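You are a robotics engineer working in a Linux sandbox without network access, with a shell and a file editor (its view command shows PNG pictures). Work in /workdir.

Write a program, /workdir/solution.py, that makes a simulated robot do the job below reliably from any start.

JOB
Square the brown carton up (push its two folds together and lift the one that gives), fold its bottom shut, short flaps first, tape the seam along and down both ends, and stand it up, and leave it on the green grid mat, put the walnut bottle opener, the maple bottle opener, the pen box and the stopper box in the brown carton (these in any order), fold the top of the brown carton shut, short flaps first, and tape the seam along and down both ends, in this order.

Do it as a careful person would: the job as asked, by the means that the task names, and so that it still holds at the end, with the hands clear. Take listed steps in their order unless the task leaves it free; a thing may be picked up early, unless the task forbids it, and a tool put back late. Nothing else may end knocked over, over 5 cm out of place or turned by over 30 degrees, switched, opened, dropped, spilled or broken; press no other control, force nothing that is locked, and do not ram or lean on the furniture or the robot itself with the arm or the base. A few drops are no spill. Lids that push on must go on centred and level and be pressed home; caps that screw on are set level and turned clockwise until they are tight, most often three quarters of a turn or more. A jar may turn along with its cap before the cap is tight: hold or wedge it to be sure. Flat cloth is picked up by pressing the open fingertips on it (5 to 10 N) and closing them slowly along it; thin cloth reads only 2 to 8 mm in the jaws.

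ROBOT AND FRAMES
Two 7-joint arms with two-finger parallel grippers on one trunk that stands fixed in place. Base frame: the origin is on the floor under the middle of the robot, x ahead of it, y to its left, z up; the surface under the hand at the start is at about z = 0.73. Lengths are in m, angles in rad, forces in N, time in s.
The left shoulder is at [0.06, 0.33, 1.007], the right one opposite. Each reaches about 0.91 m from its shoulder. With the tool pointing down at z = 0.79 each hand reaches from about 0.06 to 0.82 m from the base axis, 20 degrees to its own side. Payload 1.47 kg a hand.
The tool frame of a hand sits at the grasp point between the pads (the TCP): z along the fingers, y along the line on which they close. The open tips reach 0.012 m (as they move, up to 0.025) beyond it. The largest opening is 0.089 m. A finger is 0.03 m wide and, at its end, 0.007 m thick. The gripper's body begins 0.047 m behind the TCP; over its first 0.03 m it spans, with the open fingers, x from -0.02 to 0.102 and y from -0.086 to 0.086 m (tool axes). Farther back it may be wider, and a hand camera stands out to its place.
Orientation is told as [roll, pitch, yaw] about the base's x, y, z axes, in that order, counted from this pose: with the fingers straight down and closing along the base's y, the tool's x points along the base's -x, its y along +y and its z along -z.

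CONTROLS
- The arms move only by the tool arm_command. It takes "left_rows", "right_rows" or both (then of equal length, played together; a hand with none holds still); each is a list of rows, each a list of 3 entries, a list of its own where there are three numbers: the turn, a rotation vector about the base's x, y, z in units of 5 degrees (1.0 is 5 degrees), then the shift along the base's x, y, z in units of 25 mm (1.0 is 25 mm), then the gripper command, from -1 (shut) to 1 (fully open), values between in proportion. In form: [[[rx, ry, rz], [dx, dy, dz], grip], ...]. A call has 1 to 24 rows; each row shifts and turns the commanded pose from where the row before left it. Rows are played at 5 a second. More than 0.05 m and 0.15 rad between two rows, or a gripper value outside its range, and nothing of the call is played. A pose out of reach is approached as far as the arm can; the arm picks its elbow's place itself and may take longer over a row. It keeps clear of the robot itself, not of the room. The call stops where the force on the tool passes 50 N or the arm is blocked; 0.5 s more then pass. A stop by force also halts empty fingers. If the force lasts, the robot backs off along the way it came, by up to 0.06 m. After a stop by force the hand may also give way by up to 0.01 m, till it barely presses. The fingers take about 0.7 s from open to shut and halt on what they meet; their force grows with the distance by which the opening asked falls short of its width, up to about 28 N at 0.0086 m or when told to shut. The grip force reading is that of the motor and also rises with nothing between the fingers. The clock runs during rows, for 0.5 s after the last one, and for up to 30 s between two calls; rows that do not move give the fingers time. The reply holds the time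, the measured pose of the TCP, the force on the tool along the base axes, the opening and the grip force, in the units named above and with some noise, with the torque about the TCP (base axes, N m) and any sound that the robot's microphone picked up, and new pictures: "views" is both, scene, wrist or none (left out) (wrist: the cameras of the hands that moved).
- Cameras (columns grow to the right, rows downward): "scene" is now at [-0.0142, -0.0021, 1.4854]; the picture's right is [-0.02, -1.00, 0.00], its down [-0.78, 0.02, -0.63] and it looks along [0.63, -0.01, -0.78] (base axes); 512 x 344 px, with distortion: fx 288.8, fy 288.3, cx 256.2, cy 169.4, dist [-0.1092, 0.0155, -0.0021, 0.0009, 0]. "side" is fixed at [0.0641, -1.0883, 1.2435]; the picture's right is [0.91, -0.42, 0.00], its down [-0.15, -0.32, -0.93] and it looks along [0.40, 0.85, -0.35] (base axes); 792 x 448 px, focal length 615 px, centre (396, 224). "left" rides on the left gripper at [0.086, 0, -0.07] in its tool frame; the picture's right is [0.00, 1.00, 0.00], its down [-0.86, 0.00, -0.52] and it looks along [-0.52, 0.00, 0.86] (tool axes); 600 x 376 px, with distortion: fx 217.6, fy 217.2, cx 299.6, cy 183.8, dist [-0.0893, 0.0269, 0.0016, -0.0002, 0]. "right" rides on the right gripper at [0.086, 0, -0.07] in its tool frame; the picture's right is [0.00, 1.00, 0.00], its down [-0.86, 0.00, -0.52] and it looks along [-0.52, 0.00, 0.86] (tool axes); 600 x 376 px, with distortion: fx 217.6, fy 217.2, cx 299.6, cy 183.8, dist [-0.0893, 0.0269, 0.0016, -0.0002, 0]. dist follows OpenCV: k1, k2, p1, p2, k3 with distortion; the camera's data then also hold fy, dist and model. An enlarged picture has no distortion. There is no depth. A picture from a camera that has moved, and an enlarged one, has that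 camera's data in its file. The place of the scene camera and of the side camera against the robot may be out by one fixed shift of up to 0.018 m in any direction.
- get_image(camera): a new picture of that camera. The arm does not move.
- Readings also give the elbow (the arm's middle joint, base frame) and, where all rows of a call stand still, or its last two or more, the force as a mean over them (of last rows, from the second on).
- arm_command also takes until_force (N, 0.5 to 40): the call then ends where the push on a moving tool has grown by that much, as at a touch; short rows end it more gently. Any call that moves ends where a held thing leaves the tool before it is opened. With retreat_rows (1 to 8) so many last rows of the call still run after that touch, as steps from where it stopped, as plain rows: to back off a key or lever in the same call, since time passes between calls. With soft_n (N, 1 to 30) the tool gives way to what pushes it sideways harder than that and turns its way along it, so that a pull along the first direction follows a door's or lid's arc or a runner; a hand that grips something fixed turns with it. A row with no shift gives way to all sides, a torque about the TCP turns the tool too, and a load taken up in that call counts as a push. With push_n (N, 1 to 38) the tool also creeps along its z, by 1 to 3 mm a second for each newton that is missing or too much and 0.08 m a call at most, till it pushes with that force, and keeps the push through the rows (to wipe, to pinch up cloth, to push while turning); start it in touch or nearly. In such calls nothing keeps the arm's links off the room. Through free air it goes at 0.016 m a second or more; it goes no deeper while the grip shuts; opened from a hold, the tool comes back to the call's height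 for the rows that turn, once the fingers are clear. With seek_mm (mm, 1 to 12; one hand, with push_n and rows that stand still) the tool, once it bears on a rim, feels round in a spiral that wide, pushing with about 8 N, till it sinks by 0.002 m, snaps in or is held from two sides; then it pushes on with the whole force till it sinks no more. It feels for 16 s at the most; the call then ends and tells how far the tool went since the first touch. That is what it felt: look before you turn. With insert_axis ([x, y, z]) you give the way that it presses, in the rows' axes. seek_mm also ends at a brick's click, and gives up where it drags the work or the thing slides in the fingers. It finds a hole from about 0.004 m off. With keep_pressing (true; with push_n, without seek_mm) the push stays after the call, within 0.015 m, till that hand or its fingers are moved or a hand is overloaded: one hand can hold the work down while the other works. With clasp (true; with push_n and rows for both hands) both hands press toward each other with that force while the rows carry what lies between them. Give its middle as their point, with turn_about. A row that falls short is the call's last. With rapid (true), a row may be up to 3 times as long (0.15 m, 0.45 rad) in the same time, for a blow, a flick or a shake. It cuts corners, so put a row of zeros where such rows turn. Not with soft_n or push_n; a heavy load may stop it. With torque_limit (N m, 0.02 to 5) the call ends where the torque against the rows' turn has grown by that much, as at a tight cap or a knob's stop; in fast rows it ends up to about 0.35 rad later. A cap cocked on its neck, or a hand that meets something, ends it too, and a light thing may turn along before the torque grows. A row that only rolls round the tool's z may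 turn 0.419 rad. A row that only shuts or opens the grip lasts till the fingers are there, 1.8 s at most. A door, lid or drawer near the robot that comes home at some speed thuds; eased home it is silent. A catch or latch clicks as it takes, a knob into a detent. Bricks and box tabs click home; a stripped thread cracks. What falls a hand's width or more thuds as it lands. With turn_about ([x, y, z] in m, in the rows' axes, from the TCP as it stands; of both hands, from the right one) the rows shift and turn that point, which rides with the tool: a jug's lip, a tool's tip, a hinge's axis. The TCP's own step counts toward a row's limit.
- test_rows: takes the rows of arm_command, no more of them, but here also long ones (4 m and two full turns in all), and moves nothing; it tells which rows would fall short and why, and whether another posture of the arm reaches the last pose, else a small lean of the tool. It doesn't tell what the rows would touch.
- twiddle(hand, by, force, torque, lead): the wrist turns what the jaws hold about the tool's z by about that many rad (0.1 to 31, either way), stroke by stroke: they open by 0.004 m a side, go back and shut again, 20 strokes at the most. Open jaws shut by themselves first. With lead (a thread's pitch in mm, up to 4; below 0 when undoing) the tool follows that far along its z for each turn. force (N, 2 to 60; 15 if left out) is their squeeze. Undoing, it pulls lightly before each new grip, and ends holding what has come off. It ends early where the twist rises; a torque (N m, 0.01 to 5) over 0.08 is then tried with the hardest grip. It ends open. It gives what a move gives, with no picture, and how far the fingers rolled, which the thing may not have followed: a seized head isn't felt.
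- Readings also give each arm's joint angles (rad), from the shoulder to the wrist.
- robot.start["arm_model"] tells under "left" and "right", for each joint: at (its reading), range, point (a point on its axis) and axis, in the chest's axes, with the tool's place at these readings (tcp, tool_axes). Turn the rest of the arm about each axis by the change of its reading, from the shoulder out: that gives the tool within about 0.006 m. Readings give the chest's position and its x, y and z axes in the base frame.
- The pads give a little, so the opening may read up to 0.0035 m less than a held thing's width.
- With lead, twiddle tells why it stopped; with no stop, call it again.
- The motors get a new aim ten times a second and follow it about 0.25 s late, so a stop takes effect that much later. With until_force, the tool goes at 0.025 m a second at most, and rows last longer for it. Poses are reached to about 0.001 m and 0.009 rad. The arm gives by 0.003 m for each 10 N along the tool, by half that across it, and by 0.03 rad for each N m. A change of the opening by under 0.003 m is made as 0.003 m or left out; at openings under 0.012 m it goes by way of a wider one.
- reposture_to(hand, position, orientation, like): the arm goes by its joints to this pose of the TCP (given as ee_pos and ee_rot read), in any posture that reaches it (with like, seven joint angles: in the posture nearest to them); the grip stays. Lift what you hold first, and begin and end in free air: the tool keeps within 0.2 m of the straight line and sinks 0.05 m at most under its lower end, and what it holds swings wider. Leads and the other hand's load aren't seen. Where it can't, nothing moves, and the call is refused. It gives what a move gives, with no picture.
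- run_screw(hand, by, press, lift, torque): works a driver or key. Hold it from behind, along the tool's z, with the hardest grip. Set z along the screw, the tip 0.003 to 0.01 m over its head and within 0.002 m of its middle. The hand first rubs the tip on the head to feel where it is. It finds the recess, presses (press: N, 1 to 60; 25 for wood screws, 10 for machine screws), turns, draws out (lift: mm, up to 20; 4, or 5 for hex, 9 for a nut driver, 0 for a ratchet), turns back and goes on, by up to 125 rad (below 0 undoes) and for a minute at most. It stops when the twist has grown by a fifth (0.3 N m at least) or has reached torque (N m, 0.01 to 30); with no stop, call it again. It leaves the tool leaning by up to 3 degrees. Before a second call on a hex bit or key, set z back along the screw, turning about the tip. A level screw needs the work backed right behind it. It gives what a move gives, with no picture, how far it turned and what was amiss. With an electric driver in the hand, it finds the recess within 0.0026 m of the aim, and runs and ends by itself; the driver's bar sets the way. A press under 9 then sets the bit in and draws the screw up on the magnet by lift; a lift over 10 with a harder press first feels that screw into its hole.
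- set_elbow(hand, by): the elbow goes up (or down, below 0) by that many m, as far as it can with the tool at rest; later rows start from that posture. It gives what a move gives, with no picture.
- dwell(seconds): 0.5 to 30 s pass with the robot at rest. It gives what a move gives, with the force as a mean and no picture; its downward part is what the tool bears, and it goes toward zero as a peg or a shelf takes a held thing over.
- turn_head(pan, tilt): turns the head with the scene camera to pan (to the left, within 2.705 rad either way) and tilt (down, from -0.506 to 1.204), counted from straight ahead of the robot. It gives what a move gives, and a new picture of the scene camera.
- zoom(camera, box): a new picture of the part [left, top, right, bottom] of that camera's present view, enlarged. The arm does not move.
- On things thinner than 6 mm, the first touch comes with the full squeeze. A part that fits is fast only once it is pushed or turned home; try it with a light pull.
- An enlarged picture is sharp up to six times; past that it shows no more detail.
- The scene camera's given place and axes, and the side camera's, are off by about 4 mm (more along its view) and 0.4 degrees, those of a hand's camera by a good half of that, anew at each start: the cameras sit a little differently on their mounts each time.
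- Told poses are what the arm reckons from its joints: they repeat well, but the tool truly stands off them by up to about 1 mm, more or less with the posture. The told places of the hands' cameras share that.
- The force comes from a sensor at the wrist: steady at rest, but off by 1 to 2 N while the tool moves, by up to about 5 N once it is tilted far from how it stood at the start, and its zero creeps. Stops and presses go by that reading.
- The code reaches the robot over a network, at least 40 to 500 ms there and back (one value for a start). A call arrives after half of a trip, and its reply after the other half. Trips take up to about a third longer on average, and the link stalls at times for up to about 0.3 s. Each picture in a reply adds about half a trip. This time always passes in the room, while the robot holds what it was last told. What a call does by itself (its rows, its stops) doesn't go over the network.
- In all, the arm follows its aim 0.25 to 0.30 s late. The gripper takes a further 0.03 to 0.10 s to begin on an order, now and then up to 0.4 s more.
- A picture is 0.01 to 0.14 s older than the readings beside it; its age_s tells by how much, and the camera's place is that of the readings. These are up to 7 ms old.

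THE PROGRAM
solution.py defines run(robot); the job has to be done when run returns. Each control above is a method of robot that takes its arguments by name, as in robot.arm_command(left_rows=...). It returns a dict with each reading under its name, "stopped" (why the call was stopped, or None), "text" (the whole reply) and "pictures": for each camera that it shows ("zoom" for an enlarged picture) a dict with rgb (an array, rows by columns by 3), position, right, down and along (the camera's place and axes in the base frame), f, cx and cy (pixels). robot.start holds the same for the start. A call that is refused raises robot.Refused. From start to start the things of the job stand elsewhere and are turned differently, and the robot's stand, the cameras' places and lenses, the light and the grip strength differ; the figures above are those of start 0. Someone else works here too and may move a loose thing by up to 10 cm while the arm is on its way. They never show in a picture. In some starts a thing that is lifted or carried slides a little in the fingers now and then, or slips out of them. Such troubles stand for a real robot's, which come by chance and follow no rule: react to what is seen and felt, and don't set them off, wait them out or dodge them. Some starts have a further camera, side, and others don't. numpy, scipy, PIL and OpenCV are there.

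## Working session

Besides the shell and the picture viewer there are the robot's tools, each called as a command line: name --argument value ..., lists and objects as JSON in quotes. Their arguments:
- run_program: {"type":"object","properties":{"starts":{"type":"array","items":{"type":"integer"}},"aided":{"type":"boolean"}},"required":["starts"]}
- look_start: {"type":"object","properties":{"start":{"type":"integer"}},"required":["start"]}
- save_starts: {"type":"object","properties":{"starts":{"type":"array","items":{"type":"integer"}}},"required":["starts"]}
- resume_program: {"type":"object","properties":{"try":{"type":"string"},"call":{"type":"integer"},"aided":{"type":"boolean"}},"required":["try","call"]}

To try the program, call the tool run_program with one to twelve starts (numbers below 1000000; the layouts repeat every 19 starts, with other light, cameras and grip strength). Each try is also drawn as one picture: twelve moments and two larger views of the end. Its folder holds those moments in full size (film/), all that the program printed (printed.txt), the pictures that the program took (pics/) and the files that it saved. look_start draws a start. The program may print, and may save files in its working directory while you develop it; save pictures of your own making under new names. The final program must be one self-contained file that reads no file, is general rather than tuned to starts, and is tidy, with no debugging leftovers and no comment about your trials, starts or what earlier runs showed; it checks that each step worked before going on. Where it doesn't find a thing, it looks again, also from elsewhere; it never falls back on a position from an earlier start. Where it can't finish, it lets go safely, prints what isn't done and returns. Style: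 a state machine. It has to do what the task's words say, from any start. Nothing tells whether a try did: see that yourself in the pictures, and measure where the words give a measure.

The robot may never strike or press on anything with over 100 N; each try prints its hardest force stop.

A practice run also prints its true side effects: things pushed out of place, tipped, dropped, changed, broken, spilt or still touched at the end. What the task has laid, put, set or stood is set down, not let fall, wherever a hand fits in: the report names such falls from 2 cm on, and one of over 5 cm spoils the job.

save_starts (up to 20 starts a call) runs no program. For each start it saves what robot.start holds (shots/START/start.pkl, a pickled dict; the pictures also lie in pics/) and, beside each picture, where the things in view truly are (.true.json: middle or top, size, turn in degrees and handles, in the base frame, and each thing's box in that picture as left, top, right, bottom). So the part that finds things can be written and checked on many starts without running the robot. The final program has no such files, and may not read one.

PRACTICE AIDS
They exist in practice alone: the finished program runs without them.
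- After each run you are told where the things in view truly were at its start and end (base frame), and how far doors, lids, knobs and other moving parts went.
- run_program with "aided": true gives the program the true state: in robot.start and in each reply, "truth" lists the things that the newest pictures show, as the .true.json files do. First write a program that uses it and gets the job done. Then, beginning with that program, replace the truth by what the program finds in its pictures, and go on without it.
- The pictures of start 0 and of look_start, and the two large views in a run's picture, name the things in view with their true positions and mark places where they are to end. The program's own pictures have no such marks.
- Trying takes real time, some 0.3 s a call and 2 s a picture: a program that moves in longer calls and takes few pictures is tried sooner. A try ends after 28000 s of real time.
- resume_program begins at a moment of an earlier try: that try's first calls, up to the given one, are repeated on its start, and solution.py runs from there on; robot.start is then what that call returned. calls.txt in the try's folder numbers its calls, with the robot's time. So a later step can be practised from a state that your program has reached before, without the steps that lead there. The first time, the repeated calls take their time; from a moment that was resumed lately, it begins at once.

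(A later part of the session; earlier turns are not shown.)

```bash
cd /workdir && cat src/d_job.py | sed -n 420,820p
```

```text
    def press_flaps(self):
        self.arms.press('left', -EZ, 17, self.free['left'], 1800, 0.015)

    # -- tape

    def gun_grasp(self, gun, lift=0.0, tip=0.0, width=None):
        """The right hand at the handle of the gun, which may be lifted, or tipped onto its right rim."""
        grip = gun_grip(gun, *self.lean)
        rim, tipped = gun.at(0, -0.055, -GUN_HEIGHT), turn(gun.ex, tip)
        point = rim + tipped @ (grip.point - rim) - lift * grip.axes[:, 2]
        return self.arms.reachable('right', Aim(point, tipped @ grip.axes, width))

    def least_lean(self, gun):
        """The pitch and roll of the most upright grip on the gun that the arm reaches."""
        for lean in sorted(product(range(-20, 31, 10), range(-30, 31, 10)), key=lambda lean: np.hypot(lean[0], 2 * lean[1])):
            if self.arms.spare_reach('right', gun_grip(gun, *lean)) > 0.02:
                return lean
        raise Trouble('the tape gun is out of reach')

    def gun_ready(self):
        """The pose beside the carton in which the wrist is already bent back, and its joint angles."""
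        joints = vec(*POSTURE['tape'])
        joints[0] += self.box.point[1] + 0.2
        return Aim(*self.arms.chain['right'].forward(joints)[:2]), joints

    def roller(self, along, over, tilt):
        """The right hand's pose that puts the roller at a place in the seam's plane, with the handle leaning ahead."""
        box = self.box
        gun = turn(-box.ex, tilt) @ np.column_stack([-EZ, -box.ey, -box.ex])
        return Aim(box.at(0, along, TOP + over) + gun @ (self.hold.point - GUN_ROLLER), gun @ self.hold.axes)

    def roller_place(self):
        """Where the roller is, in the numbers that roller() takes."""
        point, axes = self.arms.pose('right')
        gun = self.box.axes.T @ axes @ self.hold.axes.T
        _, along, height = self.box.local(point) - gun @ (self.hold.point - GUN_ROLLER)
        return along, height - TOP, np.arctan2(-gun[1, 0], -gun[2, 0]) / DEG

    def see_hold(self):
        """Takes account of how the gun has shifted in the fingers, unless that is too much to tape with."""
        _, _, deeper, pitch, _ = self.eyes.gun_in_hand() - self.first_seen
        if abs(pitch) > 6.5 or abs(deeper) > 0.008:
            raise Trouble('the tape gun has turned in the fingers')
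        self.hold = Aim(GUN_GRASP + deeper * EZ, turn(EY, pitch) @ GUN_HOLD)

    def find_gun_below(self, gun):
        grip = gun_grip(gun, *self.lean)
        view = Aim(grip.point + grip.axes @ vec(-0.04, 0, -0.147), grip.axes, WIDEST)
        self.arms.go('right', self.arms.reachable('right', view), step=0.03)
        return self.eyes.gun(gun, camera='right')

    def take_gun(self):
        arms = self.arms
        self.lean = self.least_lean(self.gun)
        above = self.gun_grasp(self.gun, 0.16)
        arms.go('right', Aim(vec(min(above.point[0] - 0.05, 0.6), min(above.point[1], self.box.point[1] - 0.28), 1.05)))
        arms.swing_to('right', above.point, above.axes, POSTURE['gun'])
        gun = self.find_gun_below(self.gun)
        self.lean = self.least_lean(gun)
        if gun_moved(gun, self.gun) and self.lean == UPRIGHT:
            self.gun_home = gun
        self.gun = gun
        arms.go('right', self.gun_grasp(gun, 0.12, width=0.05), self.gun_grasp(gun, 0.06), step=0.02)
        arms.approach(right=[self.gun_grasp(gun)])
        self.done.discard(STEPS[-1])
        arms.grasp('right', GUN, 0.018, 0.03)
        if not self.holding_flaps or self.lean != UPRIGHT or gun_moved(gun, self.gun_home):
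            arms.go('right', self.gun_grasp(gun, 0.02), step=0.005)
            arms.go('right', self.gun_grasp(gun, 0.16), step=0.02)
            return 'put_gun'
        self.first_seen = self.eyes.gun_in_hand()
        return 'lift_gun'

    def lift_gun(self):
        """The gun's weight twists it in the fingers most while it is level, so it is tipped on the table and carried so."""
        arms, gun = self.arms, self.gun
        ready, joints = self.gun_ready()
        arms.go('right', *(self.gun_grasp(gun, 0, share * TIPPED) for share in (0.25, 0.5, 0.75, 1)),
                self.gun_grasp(gun, 0.02, TIPPED), step=0.005, swing=0.06)
        keys = np.linspace((*self.gun_grasp(gun, 0.1, TIPPED).point, gun.yaw - 180, gun.yaw - 90),
                           (*(ready.point + vec(0, 0.06, 0.02)), -115, -170), 5)
        arms.go('right', *(Aim(key[:3], leaning(*(turn(EZ, yaw) @ EX for yaw in key[3:]), TIPPED)) for key in keys),
                step=0.015, swing=0.08)
        arms.swing_to('right', ready.point, ready.axes, joints)
        self.see_hold()
        return 'first_end'

    def first_end(self):
        """Sticks the tape to the right end wall and rolls it up that wall and onto the seam."""
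        arms, box = self.arms, self.box
        wall = -END - ROLLER_RADIUS
        arms.go('right', self.roller(wall - 0.08, 0, -40), self.roller(wall - 0.03, -0.03, -40), step=0.03)
        self.see_hold()
        self.press_flaps()
        arms.go('right', self.roller(wall - 0.008, -TAIL, -40), step=0.01, rest=3)
        free = arms.force('right')
        along = wall - 0.008 + arms.press('right', box.ey, 5.2, free, 900, 0.03)
        edge = along - 0.006
        arms.heard('rip')
        for over, tilt in ((-0.032, -37), (-0.02, -33), (-0.008, -28)):
            arms.go('right', self.roller(along, over, tilt), step=0.004, rest=2)
            along += arms.press('right', box.ey, 5.2, free, 900, 0.008)
        arms.go('right', self.roller(along - 0.001, -0.002, -25), self.roller(edge + 0.0025, 0.009, -20),
                self.roller(edge + 0.005, 0.018, -10), self.roller(edge + 0.03, 0.018, 10), step=0.005, swing=0.1, rest=3)
        if not arms.heard('rip'):
            raise Trouble('the tape did not stick to the end wall')
        self.free['right'] = arms.force('right')
        ride = 0.018 - arms.press('right', -EZ, 5.5, self.free['right'], 3000, 0.016)
        longer = (self.roller_place()[1] - ROLLER_RADIUS) / cos(10)
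        self.hold = Aim(self.hold.point - longer * EX, self.hold.axes)
        self.ride, self.far = ride - longer * cos(10), edge + longer * sin(40) - 2 * wall
        arms.go('right', self.roller(-0.04, self.ride, 10), step=0.005)
        return 'seam'

    def seam(self):
        """The left hand makes way, and the roller goes along the seam, kept pressing."""
        arms, box = self.arms, self.box
        self.holding_flaps = False
        arms.shift('left', 0.025 * EZ, step=0.005)
        arms.go('left', Aim(box.at(0, 0.25, 0.17)), Aim(vec(0.55, 0.33, 1.2), leaning(-box.ey, box.ey, 10), 0.045))
        for leg in np.split(np.linspace((-0.04, 10), (self.far - 0.022, 65), 16)[1:], 3):
            arms.go('right', *(self.roller(along, self.ride - 0.002 * sin(tilt) ** 2, tilt) for along, tilt in leg), step=0.009, rest=2)
            self.ride -= arms.press('right', -EZ, 5.2, self.free['right'], 1500, 0.01)
        return 'last_end'

    def last_end(self):
        """The left hand holds the carton down by its middle, since the roller is about to push it sideways."""
        arms, box = self.arms, self.box
        back = unit(box.ey - box.ex)
        axes = leaning(-back, back, 17)
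        tips = box.at(0, 0, TOP) - axes @ vec(-FINGER_HALF, 0, tip_reach(0.045))
        arms.go('left', Aim(box.at(0, 0.2, 0.31), axes), Aim(box.at(0, 0.07, 0.21)), Aim(tips + 0.05 * EZ), Aim(tips + 0.004 * EZ), rest=3)
        arms.press('left', -EZ, 13, arms.force('left'), 1500, 0.028)
        return 'down_end'

    def down_end(self):
        """Rolls the tape over the edge and down the left end wall, and tips the gun till its blade cuts."""
        arms, box, far = self.arms, self.box, self.far
        arms.go('right', self.roller(far - 0.012, self.ride - 0.002, 66), self.roller(far - 0.004, 0.004, 67),
                self.roller(far - 0.001, -0.003, 68), self.roller(far - 0.001, -0.01, 70), step=0.003, rest=3)
        wall = far - 0.001 - arms.press('right', -box.ey, 5.2, self.free['right'], 900, 0.016)
        sag = -0.01 - self.roller_place()[1]
        arms.go('right', self.roller(wall, sag - TAIL, 70), step=0.005, rest=2)
        arms.heard('snap')
        for tilt in (50, 41, 37, 32, 27):
            arms.go('right', self.roller(wall + max(0.0015, 0.0273 * sin(66 - tilt) - 0.012), sag - TAIL, tilt), swing=0.06, rest=2)
            if arms.heard('snap'):
                return 'leave_seam'
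        raise Trouble('no cut was heard')

    def leave_seam(self):
        """Takes the gun off the carton, then the left hand unless it holds the flaps, and the gun back the way it came."""
        arms, box = self.arms, self.box
        along, over, tilt = self.roller_place()
        if over < 0.025:
            along += np.sign(along) * np.interp(abs(along), [HALF_LONG - 0.01, END], [0, 0.025])
            arms.go('right', self.roller(along, over + 0.004, tilt), self.roller(along, 0.03, 60 if along > 0.1 else tilt), step=0.015)
        if not self.holding_flaps and arms.point['left'][2] < box.point[2] + 0.2:
            arms.shift('left', 0.03 * EZ, step=0.01)
            arms.go('left', Aim(box.at(0, 0.07, 0.21)), Aim(box.at(0, 0.2, 0.31)), Aim(vec(0.5, 0.33, 1.2)))
        way_back = (0.05, 0.07, 40), (-0.1, 0.07, 0), (-0.24, 0.04, -30)
        arms.go('right', *(self.roller(*key) for key in way_back if key[0] < along), self.gun_ready()[0])
        return 'put_gun' if 'right' in arms.loads else 'review_gun'

    def put_gun(self):
        arms, home = self.arms, self.gun_home
        tip = TIPPED if self.lean == UPRIGHT else 0
        above = self.gun_grasp(home, 0.18, tip)
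        arms.swing_to('right', above.point, above.axes, POSTURE['tipped'])
        arms.go('right', self.gun_grasp(home, 0.03, tip), step=0.02)
        arms.go('right', *(self.gun_grasp(home, 0.006, share * tip) for share in (1, 0.75, 0.5, 0.25, 0)), step=0.008, swing=0.08, rest=2)
        arms.go('right', self.gun_grasp(home, -0.002), step=0.003, touch=7)
        arms.release('right', 0.05)
        arms.go('right', self.gun_grasp(home, 0.07), step=0.02)
        self.gun = self.find_gun_below(home)
        if self.holding_flaps or gun_moved(self.gun, home):
            return 'take_gun'
        self.done.add(STEPS[-1])
        arms.go('right', self.gun_grasp(home, 0.25))
        return 'check_tape'

    def check_tape(self):
        """Looks at the seam and at both end walls; where tape is missing, another strip is laid."""
        arms = self.arms
        box = self.see_carton(SHUT)
        shares = []
        for hand in HANDS:
            out = SIDE[hand] * box.ey
            arms.swing_to(hand, box.at(0, SIDE[hand] * 0.19, 0.15), leaning(out, out - 0.5 * box.ex, 28), POSTURE['fold'][hand])
            arms.go(hand, Aim(width=WIDEST))
            shares += self.eyes.tape_shares(box, hand)
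        arms.move(**{hand: [Aim(box.at(0, SIDE[hand] * 0.27, 0.19))] for hand in HANDS})
        if min(shares) < 0.8:
            print('the tape does not cover the seam and both ends')
            arms.park(*HANDS)
            return 'shut'
        self.done.add('fold and tape its ' + ('top' if self.upright else 'bottom'))
        return 'finish' if self.upright else 'turn_over'

    # -- standing the carton up

    def clasp(self, place, roll, gap):
        """Both hands' fingertips at the end walls of the carton, which is rolled about its length."""
        aims, rolled = {}, turn(place.ey, roll)
        for hand, level in zip(HANDS, (110, 40)):
            pitch = np.interp(roll, [0, level, 180], [22, 0, -54])
            out = SIDE[hand] * place.ey
            axes = rolled @ tool(-cos(pitch) * out - sin(pitch) * EZ, EZ)
            away = END + FINGER_HALF * abs(sin(pitch)) + gap
            over = -0.01 + np.sign(pitch) * FINGER_HALF * (1 - cos(pitch))
            aims[hand] = Aim(place.point + away * out + over * rolled[:, 2] - tip_reach(0.06) * axes[:, 2], axes, 0.06)
        return aims

    def carry(self, box, keys):
        """Clasps the carton, carries it through some places and rolls, sets it down at the last and lets go."""
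        arms = self.arms

        def both(*poses):
            aims = [self.clasp(*pose) for pose in poses]
            return {hand: [aim[hand] for aim in aims] for hand in HANDS}

        for hand, aim in self.clasp(box, 0, 0.06).items():
            arms.swing_to(hand, aim.point + 0.1 * EZ, aim.axes, POSTURE['clasp'][hand])
        arms.move(step=0.025, rest=2, **both((box, 0, 0.05), (box, 0, 0.008)))
        free = {hand: arms.force(hand) for hand in HANDS}
        for gap in np.arange(-0.002, -0.016, -0.002):
            arms.move(step=0.004, rest=2, **both((box, 0, gap)))
            if min(SIDE[hand] * box.ey @ (arms.force(hand) - free[hand]) for hand in HANDS) > 7:
                break
        else:
            raise Trouble('the carton was not between the hands')
        goal, roll = keys[-1]
        keys = [(Place(*box.at(0, 0, 0.025), box.yaw), 0), *keys[:-1], (Place(*goal.at(0, 0, 0.03), goal.yaw), roll)]
        arms.move(step=0.015, swing=0.1, **both(*((*key, gap) for key in keys)))
        arms.move(step=0.005, **both((Place(*goal.at(0, 0, 0.001), goal.yaw), roll, gap)))
        arms.move(step=0.003, **both((goal, roll, 0.01)))
        arms.move(**{hand: [Aim(aim.point + 0.02 * EZ), Aim(aim.point + 0.22 * EZ)] for hand, aim in self.clasp(goal, roll, 0.04).items()})
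        self.box = self.work = goal

    def turn_over(self):
        work = self.work_place(0.042, TABLE + HALF_HIGH + 0.002)
        air = Place(work.point[0] - 0.03, work.point[1], 0.92, work.yaw)
        self.carry(self.see_carton(SHUT), [(air, roll) for roll in range(10, 181, 10)] + [(work, 180)])
        self.upright = True
        self.arms.park(*HANDS)
        self.see_carton(OPEN)
        self.done.add('stand it up on the mat')
        return 'pick'

    def shift_carton(self):
        """Brings a carton that has been moved back to the work place."""
        self.carry(self.box, [(self.work, 0)])
        return 'review_carton'

    # -- filling

    def grip_on(self, name, place, way, pitch, roll):
        """The left hand's pose round a good, with its camera toward one of the good's ends."""
        good = GOODS[name]
        _, wide, high = good.size
        ahead = way * place.ex
        axes = turn(ahead, roll) @ leaning(ahead, -ahead, pitch)
        lowest = max(0.003, high - 0.02 - 0.03 * sin(pitch) - wide * abs(sin(roll)))
        level = lowest + FINGER_HALF * sin(pitch) + (wide / 2 + 0.007) * abs(sin(roll))
        tips = vec(*place.point[:2], TABLE + level) + good.offset * ahead
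        return Aim(tips - tip_reach(wide) * axes[:, 2], axes, wide + 0.022)

    def room_at_carton(self, aim):
        """The gap between the standing carton and a hand in a pose."""
        half = aim.width / 2 + 0.0415
        corners = vec(*([x, y, -0.06] for x in (-0.02, 0.02) for y in (-half, half)),
                      [0.102, 0.025, -0.07], [0.102, -0.025, -0.07], [-0.0625, 0, -0.115], [0, 0.052, -0.12], [0, -0.052, -0.12])
        seen = np.abs(self.box.local(aim.point + corners @ aim.axes.T)[:, :2]) - (HALF_WIDE, HALF_LONG)
        return seen.max(axis=1).min() - 0.005

    def best_grip(self, name, place, pitches, rolls):
        """The way, pitch and roll of the plainest grip that the arm reaches, or None."""
        back = unit((self.arms.chain['left'].points[1] - place.point) * (1, 1, 0))

        def merit(choice):
            aim = self.grip_on(name, place, *choice)
            if self.arms.spare_reach('left', aim) < 0.005 or choice[0] * place.ex @ back > cos(35):
                return -np.inf
            return (1000 * min(self.room_at_carton(aim), 0.012) + 100 * min(self.arms.spare_reach('left', aim), 0.04)
                    - 0.5 * abs(choice[2]) - 0.1 * choice[1] - choice[0] * place.ex @ back)

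        choice = max(product((1, -1), pitches, rolls), key=merit)
        return None if merit(choice) == -np.inf else choice

    def pick(self):
        arms, name = self.arms, self.waiting[0]
        place = self.goods[name]
        choice = self.best_grip(name, place, [GOODS[name].pitch], (0, 7, -7))
        direct = choice is not None and (place is self.spot or self.room_at_carton(self.grip_on(name, place, *choice)) > 0)
        if not direct:
            choice = self.best_grip(name, place, (15, 25, 35, 45), (0, 7, -7, 14, -14))
        if choice is None:
            raise Trouble(f'the {name} is out of reach')
        grip = self.grip_on(name, place, *choice)
        arms.swing_to('left', self.over(grip), grip.axes, POSTURE['fill'])
        arms.go('left', Aim(grip.point - 0.12 * grip.axes[:, 2], width=grip.width))
        seen = self.eyes.good(name, place, camera='left')
        if apart(seen, place) > 0.02:
            raise Trouble(f'the {name} has been moved')
        place = self.goods[name] = Place(*seen.point, place.yaw + (seen.yaw - place.yaw + 90) % 180 - 90)
        grip = self.grip_on(name, place, *choice)
        arms.go('left', Aim(grip.point - 0.06 * grip.axes[:, 2], grip.axes), step=0.02)
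        arms.approach(left=[grip])
        arms.grasp('left', name, GOODS[name].size[2] - 0.004, GOODS[name].size[1] + 0.004)
        self.held = grip.axes.T @ (vec(*place.point[:2], TABLE) - grip.point)
        self.spot = self.spot or place
        self.choice = choice
        arms.go('left', Aim(grip.point + 0.03 * EZ - 0.01 * grip.axes[:, 2]), Aim(self.over(grip)), step=0.025)
        return 'stow' if direct else 'fetch'

    def over(self, grip):
        """A point in free air over a grip."""
        back = unit((self.arms.chain['left'].points[1] - grip.point) * (1, 1, 0))
        return grip.point - 0.1 * grip.axes[:, 2] + 0.11 * EZ + 0.04 * back

    def hub(self):
        """A point in free air beside the carton."""
        return vec(self.box.point[0] - 0.03, self.box.point[1] + 0.33, 0.98)

    def set_down(self, point, slack):
        """Lowers the good to a point, and lets go where it touches unless that is too far above."""
        arms = self.arms
        for touch in (2.5, 4):
            arms.go('left', Aim(rows=2))
            arms.go('left', Aim(point - 0.008 * EZ), step=0.003, touch=touch)
            if arms.point['left'][2] - point[2] < 0.008:
                break
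        if arms.point['left'][2] - point[2] > slack:
            raise Trouble(f'the {self.waiting[0]} met something on its way down')
        arms.release('left', arms.width('left') + 0.009)

    def fetch(self):
        """Lays a good that was out of easy reach where the first one lay."""
        arms, name = self.arms, self.waiting[0]
        way, pitch, _ = self.choice
        place = Place(*self.spot.point, self.spot.yaw + (0 if way * self.spot.ex @ vec(0.9, -0.4, 0) > 0 else 180))
        grip = self.grip_on(name, place, way, pitch, 0)
        arms.swing_to('left', self.over(grip), grip.axes, POSTURE['fill'])
        arms.go('left', Aim(grip.point + 0.08 * EZ), Aim(grip.point + 0.04 * EZ), step=0.025)
        self.set_down(grip.point, 0.05)
        arms.go('left', Aim(grip.point - 0.06 * grip.axes[:, 2]), Aim(self.over(grip)), step=0.025)
        self.goods[name] = self.spot = place
        return 'pick'

    def stow(self):
        """Lays the good in its berth: the stopper box on the floor at one end, the others on each other at the other."""
        arms, name = self.arms, self.waiting[0]
        good = GOODS[name]
        arms.swing_to('left', self.hub(), leaning(-self.box.ey, self.box.ey, 30), POSTURE['fill'])
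        box = self.see_carton(OPEN)

        def axes(pitch, roll, yaw):
            return turn(EZ, yaw) @ turn(box.ey, roll) @ leaning(-box.ey, box.ey, pitch)

        under = sum(other.size[2] for key, other in GOODS.items()
                    if key not in self.waiting and other.berth[1] * good.berth[1] > 0)
        level = -HALF_HIGH + 1.5 * BOARD + under + good.size[1] / 2 * abs(sin(good.roll))
        berth = axes(good.pitch, good.roll, BERTH_YAW)
        down = box.at(*good.berth, level) - berth @ self.held
        along = min(0.02, box.local(down)[1])
        way_in = [Aim(box.at(0, along, 0.205), axes(30, 0, 0)), Aim(box.at(0, along, 0.105), axes(max(17, good.pitch), 0, 0)),
                  Aim(down + 0.03 * EZ, berth)]
        arms.go('left', way_in[0], rest=2)
        try:
            if arms.go('left', *way_in[1:], step=0.008, swing=0.04, touch=5):
                raise Trouble(f'the {name} met something on its way into the carton')
            self.set_down(down, 0.02)
            arms.shift('left', -0.012 * berth[:, 2], step=0.015)
        finally:
            way_out = [aim for aim in way_in[:0:-1] if aim.point[2] > arms.point['left'][2]]
            arms.go('left', *way_out, way_in[0], step=0.015, swing=0.06)
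        self.done.add(f'put the {self.waiting.pop(0)} in')
        self.eyes.peek('inside', ['left'])  # DEV
        arms.go('left', Aim(self.hub()))
        if self.waiting:
            return 'pick'
        arms.park('left')
        return 'short_flaps'

    def finish(self):
        self.arms.park(*HANDS)
        print('The job is done.')
        return 'stop'


def run(robot):
    job, state = Job(robot), 'survey'
    while state != 'stop':
        state = job.step(state)
```

```bash
cd /workdir && cat src/a_base.py src/b_things.py
```

```text
"""Squares, tapes, fills and closes a carton with two arms and a tape gun."""
import re
from collections import Counter, namedtuple
from contextlib import suppress
from itertools import product

import cv2
import numpy as np
from scipy import ndimage
from scipy.optimize import least_squares
from scipy.spatial.transform import Rotation

DEG = np.pi / 180
EX, EY, EZ = np.eye(3)
HANDS = ('left', 'right')
SIDE = {'left': 1, 'right': -1}
HAND_DOWN = np.diag([-1.0, 1.0, -1.0])
WIDEST = 0.089
FINGER_HALF = 0.015
WRIST, REACH = 0.247, 0.705
TABLE = 0.73

# The carton, between the middles of its boards.
HALF_LONG, HALF_WIDE, HALF_HIGH, FLAP, BOARD = 0.1118, 0.077, 0.048, 0.076, 0.0036
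TOP, END = HALF_HIGH + BOARD / 2, HALF_LONG + BOARD / 2
ON_FLAPS = TABLE + FLAP + HALF_HIGH
WORK_YAW = 15
MAT = (0.3, 0.45)

# The tape gun in its own frame: x from the handle to the nose, z up as it lies.
GUN_HEIGHT = 0.029
GUN_GRASP = np.array([-0.0605, -0.017, 0.003])
GUN_ROLLER = np.array([0.141, -0.051, 0.0])
ROLLER_RADIUS = 0.012
TAIL = 0.043


class Trouble(Exception):
    """A step did not go as planned."""


# ---------------------------------------------------------------- geometry

def vec(*numbers):
    return np.array(numbers, float)


def unit(v):
    return v / (np.linalg.norm(v, axis=-1, keepdims=True) + 1e-12)


def sin(degrees):
    return np.sin(degrees * DEG)


def cos(degrees):
    return np.cos(degrees * DEG)


def turn(axis, degrees):
    return Rotation.from_rotvec(np.asarray(axis, float) * degrees * DEG).as_matrix()


def turn_vector(rotation):
    return Rotation.from_matrix(rotation).as_rotvec()


def tool(along, camera):
    """The hand's axes, with its fingers along one direction and its camera toward another."""
    z = unit(along)
    x = unit(camera - z * (camera @ z))
    return np.column_stack([x, np.cross(z, x), z])


def leaning(camera, toward, degrees):
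    """A hand that points down, with its wrist leaning toward a level direction."""
    return turn(unit(np.cross(EZ, toward)), degrees) @ tool(-EZ, camera)


def tip_reach(width):
    """How far the fingertips stand beyond the TCP at an opening."""
    return np.interp(width, [0, 0.03, 0.05, 0.07, WIDEST], [0.025, 0.025, 0.023, 0.019, 0.012])


class Place:
    """A level frame: where a thing is and how it is turned."""

    def __init__(self, x, y, z, yaw, shear=90.0):
        self.point, self.yaw, self.shear = vec(x, y, z), yaw, shear
        self.axes = turn(EZ, yaw)
        self.ex, self.ey, _ = self.axes.T

    def at(self, x, y, z):
        return self.point + self.axes @ vec(x, y, z)

    def local(self, points):
        return (points - self.point) @ self.axes


# ---------------------------------------------------------------- motion

# Joint angles about which the arms work.
POSTURE = {
    'park': {'left': [-0.3, 0.0, 0.0, 2.1, 0.0, 1.0, -0.6], 'right': [0.3, 0.0, 0.0, 2.1, 0.0, 1.0, 0.6]},
    'lookout': {'left': [0.5, 0.0, -0.2, 1.9, 0.0, 1.2, -2.6], 'right': [-0.3, 0.1, 0.0, 1.8, 0.0, 1.3, 2.7]},
    'fold': {'left': [0.5, 0.6, 0.1, 1.6, 0.0, 0.9, 2.2], 'right': [0.0, 0.5, -0.2, 1.8, 0.1, 1.1, 1.4]},
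    'upend': [-0.2, 0.5, 1.2, 2.4, 0.3, -0.8, -1.8],
    'pinch': {'left': [0.3, 0.6, 0.3, 1.3, 0.0, 0.9, 0.8], 'right': [0.0, 0.4, 0.0, 1.5, 0.0, 1.1, 0.0]},
    'gun': [-0.3, 0.3, 0.0, 1.8, 0.0, 0.9, 2.5],
    'tipped': [-0.7, 0.5, 0.1, 1.8, 0.5, 1.2, 2.2],
    'tape': [-0.3, 0.38, -0.2, 2.32, 0.05, -0.7, 1.3],
    'fill': [-0.3, 0.2, 0.0, 1.8, 0.0, 1.1, 0.0],
    'clasp': {'left': [0.6, 0.3, -0.3, 2.3, 1.9, 1.1, -2.5], 'right': [-0.6, 0.9, 0.4, 1.4, 0.6, 1.5, -2.2]},
}
PARK = {'left': vec(0.36, 0.52, 1.12), 'right': vec(0.36, -0.56, 1.12)}
LOOKOUT = {'left': vec(0.45, 0.05, 1.06), 'right': vec(0.48, -0.52, 1.06)}


class Chain:
    """The kinematics of one arm, used to pick postures that keep clear of the joints' limits."""

    def __init__(self, model, chest, chest_axes):
        self.zero = np.array(model['at'])
        self.low, self.high = np.array(model['range']).T
        self.points = chest + np.array(model['point']) @ chest_axes
        self.axes = np.array(model['axis']) @ chest_axes
        self.tcp = chest + np.array(model['tcp']) @ chest_axes
        self.tool = (np.array(model['tool_axes']) @ chest_axes).T

    def forward(self, joints):
        turns = Rotation.from_rotvec(self.axes * (joints - self.zero)[:, None]).as_matrix()
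        rotation, shift, points, axes = np.eye(3), np.zeros(3), [], []
        for point, axis, turned in zip(self.points, self.axes, turns):
            points.append(rotation @ point + shift)
            axes.append(rotation @ axis)
            shift, rotation = shift + rotation @ (point - turned @ point), rotation @ turned
        tcp = rotation @ self.tcp + shift
        jacobian = np.vstack([np.cross(axes, tcp - points).T, 0.3 * np.array(axes).T])
        return tcp, rotation @ self.tool, jacobian, points

    def room(self, joints):
        return np.minimum(joints - self.low, self.high - joints).min()

    def solve(self, point, axes, seed, ease=True):
        """The joint angles near the seed that reach a pose, eased off their limits; None if there are none."""
        joints = np.clip(seed, self.low, self.high)
        for count in range(0 if ease else 15, 60):
            tcp, rotation, jacobian, _ = self.forward(joints)
            error = np.r_[point - tcp, 0.3 * turn_vector(axes @ rotation.T)]
            if count >= 15 and np.linalg.norm(error) < 3e-4:
                return joints
            away = 2 * (np.clip(joints, self.low + 0.2, self.high - 0.2) - joints) * (count < 15)
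            if ease and count >= 15:
                jacobian = jacobian * (np.abs(joints - np.clip(joints, self.low + 0.03, self.high - 0.03)) == 0)
            inverse = jacobian.T @ np.linalg.inv(jacobian @ jacobian.T + 1e-4 * np.eye(6))
            step = inverse @ (error - jacobian @ away) + away
            joints = np.clip(joints + step * min(1, 0.3 / (np.abs(step).max() + 1e-9)), self.low, self.high)
        return None


class Aim:
    """A waypoint of a hand; what is left out stays as it is."""

    def __init__(self, point=None, axes=None, width=None, rows=1):
        self.point, self.axes, self.width, self.rows = point, axes, width, rows


class Arms:
    """Keeps the commanded poses of the hands and turns waypoints into rows."""

    def __init__(self, robot):
        self.robot = robot
        self.reading = robot.start
        chest = np.array(robot.start['chest position']), np.array(robot.start['chest axes'])
        self.chain = {hand: Chain(robot.start['arm_model'][hand], *chest) for hand in HANDS}
        self.point, self.axes, self.loads = {}, {}, {}
        self.sounds = ''
        self.opening = {hand: self.width(hand) for hand in HANDS}
        for hand in HANDS:
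            self.sync(hand)

    def pose(self, hand):
        turned = Rotation.from_euler('xyz', self.reading[hand + '_ee_rot']).as_matrix()
        return np.array(self.reading[hand + '_ee_pos']), turned @ HAND_DOWN

    def force(self, hand):
        return np.array(self.reading[hand + '_ft_force'])

    def width(self, hand):
        return self.reading[hand + '_gripper_width']

    def joints(self, hand):
        return np.array(self.reading[hand + '_joint angles'])

    def spare_reach(self, hand, aim):
        """How much farther from the shoulder the wrist could be in a pose."""
        return REACH - np.linalg.norm(aim.point - WRIST * aim.axes[:, 2] - self.chain[hand].points[1])

    def reachable(self, hand, aim):
        """A pose, drawn back toward the robot where the arm is too short for it."""
        return Aim(aim.point - 1.2 * max(0.0, 0.02 - self.spare_reach(hand, aim)) * EX, aim.axes, aim.width)

    def balls(self, camera):
        """Balls (x, y, z, radius) that cover those parts of the arms that a camera may see."""
        balls = []
        for hand in HANDS:
            point, axes = self.pose(hand)
            half, tip = self.width(hand) / 2, tip_reach(self.width(hand))
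            parts = [(x, side * (half + y), z, radius) for side in (1, -1) for x in (-0.009, 0.009) for y, z, radius in
                     ((0.003, tip - 0.005, 0.01), (0.004, tip - 0.017, 0.011), (0.008, tip - 0.032, 0.015),
                      (0.018, -0.035, 0.02), (0.02, -0.055, 0.025))]
            if camera != hand:
                parts += [(0, 0, z, 0.06) for z in (-0.095, -0.13, -0.17, -0.21)] + [(0.085, 0, -0.09, 0.04)]
                joints = self.chain[hand].forward(self.joints(hand))[3]
                balls += [(*centre, 0.075) for first, last in zip(joints, joints[1:]) for centre in np.linspace(first, last, 7)]
            balls += [(*(point + axes @ part[:3]), part[3]) for part in parts]
        return np.array(balls)

    def heard(self, sound):
        """Whether a sound was picked up since this was last asked."""
        sounds, self.sounds = self.sounds, ''
        return sound in sounds

    def sync(self, hand):
        self.point[hand], self.axes[hand] = self.pose(hand)

    def _rows(self, paths, step, swing):
        """Cuts the paths into rows; each row comes with the state that it ends in."""
        state = {hand: (self.point[hand], self.axes[hand], self.opening[hand]) for hand in paths}
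        rows = {hand: [] for hand in paths}
        for index in range(max(map(len, paths.values()))):
            legs, count = {}, 1
            for hand, path in paths.items():
                aim = path[index] if index < len(path) else Aim()
                point, axes, width = state[hand]
                shift = np.zeros(3) if aim.point is None else aim.point - point
                twist = np.zeros(3) if aim.axes is None else turn_vector(aim.axes @ axes.T)
                legs[hand] = shift, twist, width if aim.width is None else aim.width
                length = max(np.linalg.norm(shift) / step, np.linalg.norm(twist) / swing)
                count = max(count, aim.rows, int(np.ceil(length - 1e-6)))
            for hand, (shift, twist, width) in legs.items():
                grip = float(np.clip(2 * width / WIDEST - 1, -1, 1))
                row = [(twist / count / (5 * DEG)).tolist(), (shift / count / 0.025).tolist(), grip]
                for _ in range(count):
                    point, axes, _ = state[hand]
                    state[hand] = point + shift / count, turn(twist, 1 / count / DEG) @ axes, width
                    rows[hand].append((row, state[hand]))
        return rows

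    def move(self, step=0.04, swing=0.12, rest=0, touch=None, **paths):
        """Runs each named hand through its waypoints. Tells whether a touch ended the move."""
        paths = {hand: list(path) for hand, path in paths.items()}
        if rest:
            longest = max(map(len, paths.values()))
            for path in paths.values():
                path += [Aim()] * (longest - len(path)) + [Aim(rows=rest)]
        rows = self._rows(paths, step, swing)
        options = {} if touch is None else {'until_force': touch}
        for first in range(0, max(map(len, rows.values())), 24):
            part = {hand: rows[hand][first:first + 24] for hand in rows}
            self.reading = self.robot.arm_command(**{hand + '_rows': [row for row, _ in part[hand]] for hand in part}, **options)
            self.sounds += ' '.join(re.findall('^heard.*', self.reading['text'], re.MULTILINE))
            for hand in part:
                self.point[hand], self.axes[hand], self.opening[hand] = part[hand][-1][1]
            why = self.reading['stopped']
            if why:
                for hand in HANDS:
                    self.sync(hand)
            self.check_loads()
            if why:
                if 'left the tool' in why:
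                    reached = first + int(re.search(r'\d+', why).group()) - 1
                    return self.move(step, swing, 0, touch,
                                     **{hand: [Aim(*state) for _, state in rows[hand][reached:]] for hand in rows})
                if touch is None:
                    raise Trouble(why)
                return True
            for hand in part:
                self._check_arrival(hand)
        return False

    def check_loads(self):
        for hand, (name, width) in list(self.loads.items()):
            if self.width(hand) < width / 2:
                del self.loads[hand]
                raise Trouble(f'the {name} slipped out of the {hand} hand')

    def _check_arrival(self, hand):
        slack = 0.005 + 0.0008 * np.linalg.norm(self.force(hand))
        miss = np.linalg.norm(self.pose(hand)[0] - self.point[hand])
        if miss > slack:
            self.sync(hand)
            if miss > 0.03:
                raise Trouble(f'the {hand} hand fell short by {miss:.3f} m')

    def go(self, hand, *path, **options):
        return self.move(**{hand: path}, **options)

    def shift(self, hand, by, **options):
        return self.go(hand, Aim(self.point[hand] + by), **options)

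    def grasp(self, hand, name, least, most):
        """Shuts the fingers on a thing of a known width, which from then on is watched for slipping out."""
        self.go(hand, Aim(width=0, rows=5))
        if not least < self.width(hand) < most:
            raise Trouble(f'the {hand} hand did not get hold of the {name}')
        self.loads[hand] = name, self.width(hand)

    def release(self, hand, width):
        self.loads.pop(hand, None)
        self.go(hand, Aim(width=width, rows=4))

    def approach(self, newtons=6, **paths):
        """A slow move on which nothing ought to be met."""
        if self.move(step=0.005, swing=0.05, touch=newtons, **paths):
            raise Trouble('a hand met something on its way')

    def wind(self, hand, aim, **options):
        """Goes straight to a pose in free air, rolling the wrist the way round that keeps it off its limit."""
        point, axes, chain = self.point[hand], self.axes[hand], self.chain[hand]
        normal = np.cross(axes[:, 2], aim.axes[:, 2])
        tilt = np.arctan2(np.linalg.norm(normal), axes[:, 2] @ aim.axes[:, 2]) / DEG
        normal = unit(normal)
        roll = turn_vector((turn(normal, tilt) @ axes).T @ aim.axes)[2] / DEG

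        def path(degrees):
            return [Aim(point + (aim.point - point) * k, turn(normal, tilt * k) @ axes @ turn(EZ, degrees * k), aim.width)
                    for k in np.linspace(0, 1, int(abs(degrees) / 25) + 2)[1:]]

        def room(waypoints):
            joints = self.joints(hand)
            for waypoint in waypoints:
                joints = chain.solve(waypoint.point, waypoint.axes, joints, ease=False)
                if joints is None:
                    return -1.0
            return chain.high[6] - abs(joints[6])

        short, long = path(roll), path(roll - np.copysign(360, roll))
        self.go(hand, *(short if room(short) >= min(0.3, room(long)) else long), **options)

    def swing_to(self, hand, point, axes, like, splits=3):
        """Goes by the joints to a pose in free air, in a posture like the given one; in parts, if it would swing wide."""
        chain, start = self.chain[hand], self.joints(hand)
        solved = chain.solve(point, axes, np.array(like))
        goal = np.array(like) if solved is None else solved
        way = np.array([chain.forward(joints)[0] for joints in np.linspace(start, goal, 9)])
        sag = way[[0, -1], 2].min() - way[:, 2].min()
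        bow = np.linalg.norm(way - np.linspace(way[0], way[-1], 9), axis=1).max()
        if not splits or solved is None or (sag < 0.025 and bow < 0.2):
            angles = Rotation.from_matrix(axes @ HAND_DOWN).as_euler('xyz')
            try:
                self.reading = self.robot.reposture_to(
                    hand=hand, position=point.tolist(), orientation=angles.tolist(), like=goal.tolist())
            except self.robot.Refused:
                if not splits:
                    raise
            else:
                self.sync(hand)
                self.check_loads()
                if self.reading['stopped']:
                    raise Trouble(f"a change of posture was stopped: {self.reading['stopped']}")
                return
        between = (start + goal) / 2
        between += np.linalg.pinv(chain.forward(between)[2][:3]) @ ((sag + 0.03) * EZ)
        self.swing_to(hand, *chain.forward(between)[:2], between, splits - 1)
        self.swing_to(hand, point, axes, goal, splits - 1)

    def park(self, *hands):
        for hand in hands:
            self.swing_to(hand, PARK[hand], tool(-EZ, EX), POSTURE['park'][hand])

    def press(self, hand, way, newtons, free, stiffness, most):
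        """Creeps along a direction till the push over the free reading is as asked. Returns the way gone."""
        gone = 0.0
        for _ in range(14):
            lack = newtons + (self.force(hand) - free) @ way
            if -0.4 * newtons < lack < 0.2 * newtons:
                return gone
            step = np.clip(lack / stiffness, -0.004, 0.004)
            gone += step
            if gone > most:
                break
            self.shift(hand, step * way, rest=2)
        raise Trouble(f'the {hand} hand found nothing to press on')


# ---------------------------------------------------------------- the things

FLAT, FLAT_SHEAR = (0.246, 0.372), 2
OPEN, SHORTS_IN, HALF_SHUT, SHUT = (0, 0, 0, 0), (10, 50, 10, 50), (35, 52, 35, 52), (90, 90, 90, 90)
GUN = 'tape gun'
GUN_HOLD = tool(-EZ, -EX)
UPRIGHT, TIPPED = (0, 0), 40
HANDLE = 0.131, 0.021, -0.0875, -0.017

# A good's size; its berth in the carton; where along it and at what pitch it is held; the hand's roll in the berth.
Good = namedtuple('Good', 'size berth offset pitch roll')
GOODS = {
    'maple bottle opener': Good((0.128, 0.048, 0.022), (-0.016, -0.04), -0.011, 25, 10),
    'stopper box': Good((0.095, 0.044, 0.038), (0.035, 0.053), 0.014, 0, -18),
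    'walnut bottle opener': Good((0.128, 0.048, 0.022), (-0.016, -0.04), -0.011, 25, 10),
    'pen box': Good((0.15, 0.04, 0.026), (-0.016, -0.025), 0.0, 25, 10),
}
BERTH_YAW = 7
OPENER_SIDE = [(-0.064, 0.009), (-0.055, 0.0165), (0.025, 0.024), (0.048, 0.024), (0.059, 0.019), (0.064, 0.01)]

# A colour is a stroke of some radius in the plane of log(red / green) and log(green / blue); the table is at zero.
COLOURS = {
    'table': ((0.0, 0.0), (0.0, 0.0), 0.17),
    'mat': ((-0.42, 0.14), (-0.8, 0.2), 0.25),
    'carton': ((0.19, 0.29), (0.45, 0.9), 0.18),
    GUN: ((0.42, 0.85), (1.0, 0.14), 0.42),
    'handle': ((0.55, 0.12), (1.15, 0.15), 0.24),
    'maple bottle opener': ((0.03, 0.2), (0.1, 0.26), 0.11),
    'walnut bottle opener': ((0.2, 0.11), (0.3, 0.18), 0.12),
    'pen box': ((-0.22, -0.35), (-0.55, -0.65), 0.27),
    'stopper box': ((0.56, 0.07), (0.9, 0.1), 0.3),
}


# A shape is a list of convex bodies, each given by its corners.

def rectangle(long, wide, x=0.0, y=0.0):
    return [(x + i * long / 2, y + j * wide / 2) for i, j in ((1, 1), (-1, 1), (-1, -1), (1, -1))]


def prism(place, outline, low, high):
    flat = np.array(outline) @ place.axes.T[:2] + place.point * (1, 1, 0)
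    return np.vstack([flat + low * EZ, flat + high * EZ])


def mat_shape(place):
    return [prism(place, rectangle(*MAT), TABLE, TABLE + 0.0005)]


def good_shape(name, place):
    long, wide, high = GOODS[name].size
    outline = [(x, side * y) for x, y in OPENER_SIDE for side in (1, -1)] if 'opener' in name else rectangle(long, wide)
    return [prism(place, outline, TABLE, TABLE + high)]


def gun_shape(place):
    roll = [(0.036 + 0.054 * cos(angle), 0.009 + 0.054 * sin(angle)) for angle in range(0, 360, 15)]
    middle = TABLE + GUN_HEIGHT
    return [prism(place, roll, middle - 0.024, middle + 0.024),
            prism(place, rectangle(*HANDLE), middle - 0.013, middle + 0.013)]


def carton_shape(middle, axes, shear, flaps):
    """The carton's walls and its eight flaps. The near, left, far and right upper ones are folded in by some angles."""
    inner = np.array(rectangle(-0.15, -0.22))[[0, 3, 2, 1]] @ [[sin(shear), -cos(shear), 0], EY]
    walls, bodies = [], []
    for first, last, high, angle in zip(inner, np.roll(inner, -1, axis=0), (0.048, 0.044) * 2, flaps):
        along = unit(last - first)
        inward = vec(along[1], -along[0], 0)
        board = np.array([first, last, last - BOARD * inward, first - BOARD * inward])
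        walls += [board + high * EZ, board - high * EZ]
        board = board + 0.003 * np.outer([1, -1, -1, 1], along)
        for hinge, way in ((high, cos(angle) * EZ + sin(angle) * inward), (-high, -EZ)):
            bodies.append(np.vstack([board, board + FLAP * way]) + hinge * EZ)
    return [middle + body @ axes.T for body in (np.vstack(walls), *bodies)]


def lying_shape(place):
    """The carton on one of its long walls; its place is under the middle of that wall."""
    middle = place.at(0, -0.075 * cos(place.shear), BOARD + 0.075 * sin(place.shear))
    return carton_shape(middle, np.column_stack([EZ, place.ey, -place.ex]), place.shear, OPEN)


def standing_shape(place, flaps):
    """The carton on its lower flaps, or on its bottom if it stands too low for that."""
    shape = carton_shape(place.point, place.axes, place.shear, flaps)
    return shape if place.point[2] > TABLE + 2 * HALF_HIGH else shape[:1] + shape[1::2]


def clearance(place, size, points):
    """The least level distance of some points from a rectangle."""
    over = np.abs(place.local(points)[:, :2]) - np.array(size) / 2
    return (np.linalg.norm(np.maximum(over, 0), axis=1) + np.minimum(over.max(axis=1), 0)).min()


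def apart(first, second):
    """How far two places of a thing are apart, a turn counted by the way that its ends go; the ends are alike."""
    return np.linalg.norm((first.point - second.point)[:2]) + 0.08 * abs(sin(first.yaw - second.yaw))


def gun_moved(first, second):
    return max(np.linalg.norm(first.at(x, 0, 0) - second.at(x, 0, 0)) for x in (-0.08, 0.08)) > 0.03


def gun_grip(gun, pitch, roll):
    """A hand round the gun's handle, with its wrist leaning toward the nose and toward the gun's right."""
    axes = gun.axes @ turn(EX, roll) @ turn(EY, pitch) @ GUN_HOLD
    return Aim(gun.at(*GUN_GRASP) - 0.02 * abs(sin(roll)) * axes[:, 2], axes)


def footprint(shape):
    """Points close together all round the foot of a shape."""
    feet = [np.float32(body[:, :2]) for body in shape]
    hulls = [np.pad(cv2.convexHull(foot)[:, 0], ((0, 0), (0, 1))) for foot in feet]
    return np.vstack([np.linspace(first, last, 2 + int(np.linalg.norm(last - first) / 0.01))
                      for hull in hulls for first, last in zip(hull, np.roll(hull, 1, axis=0))])
```

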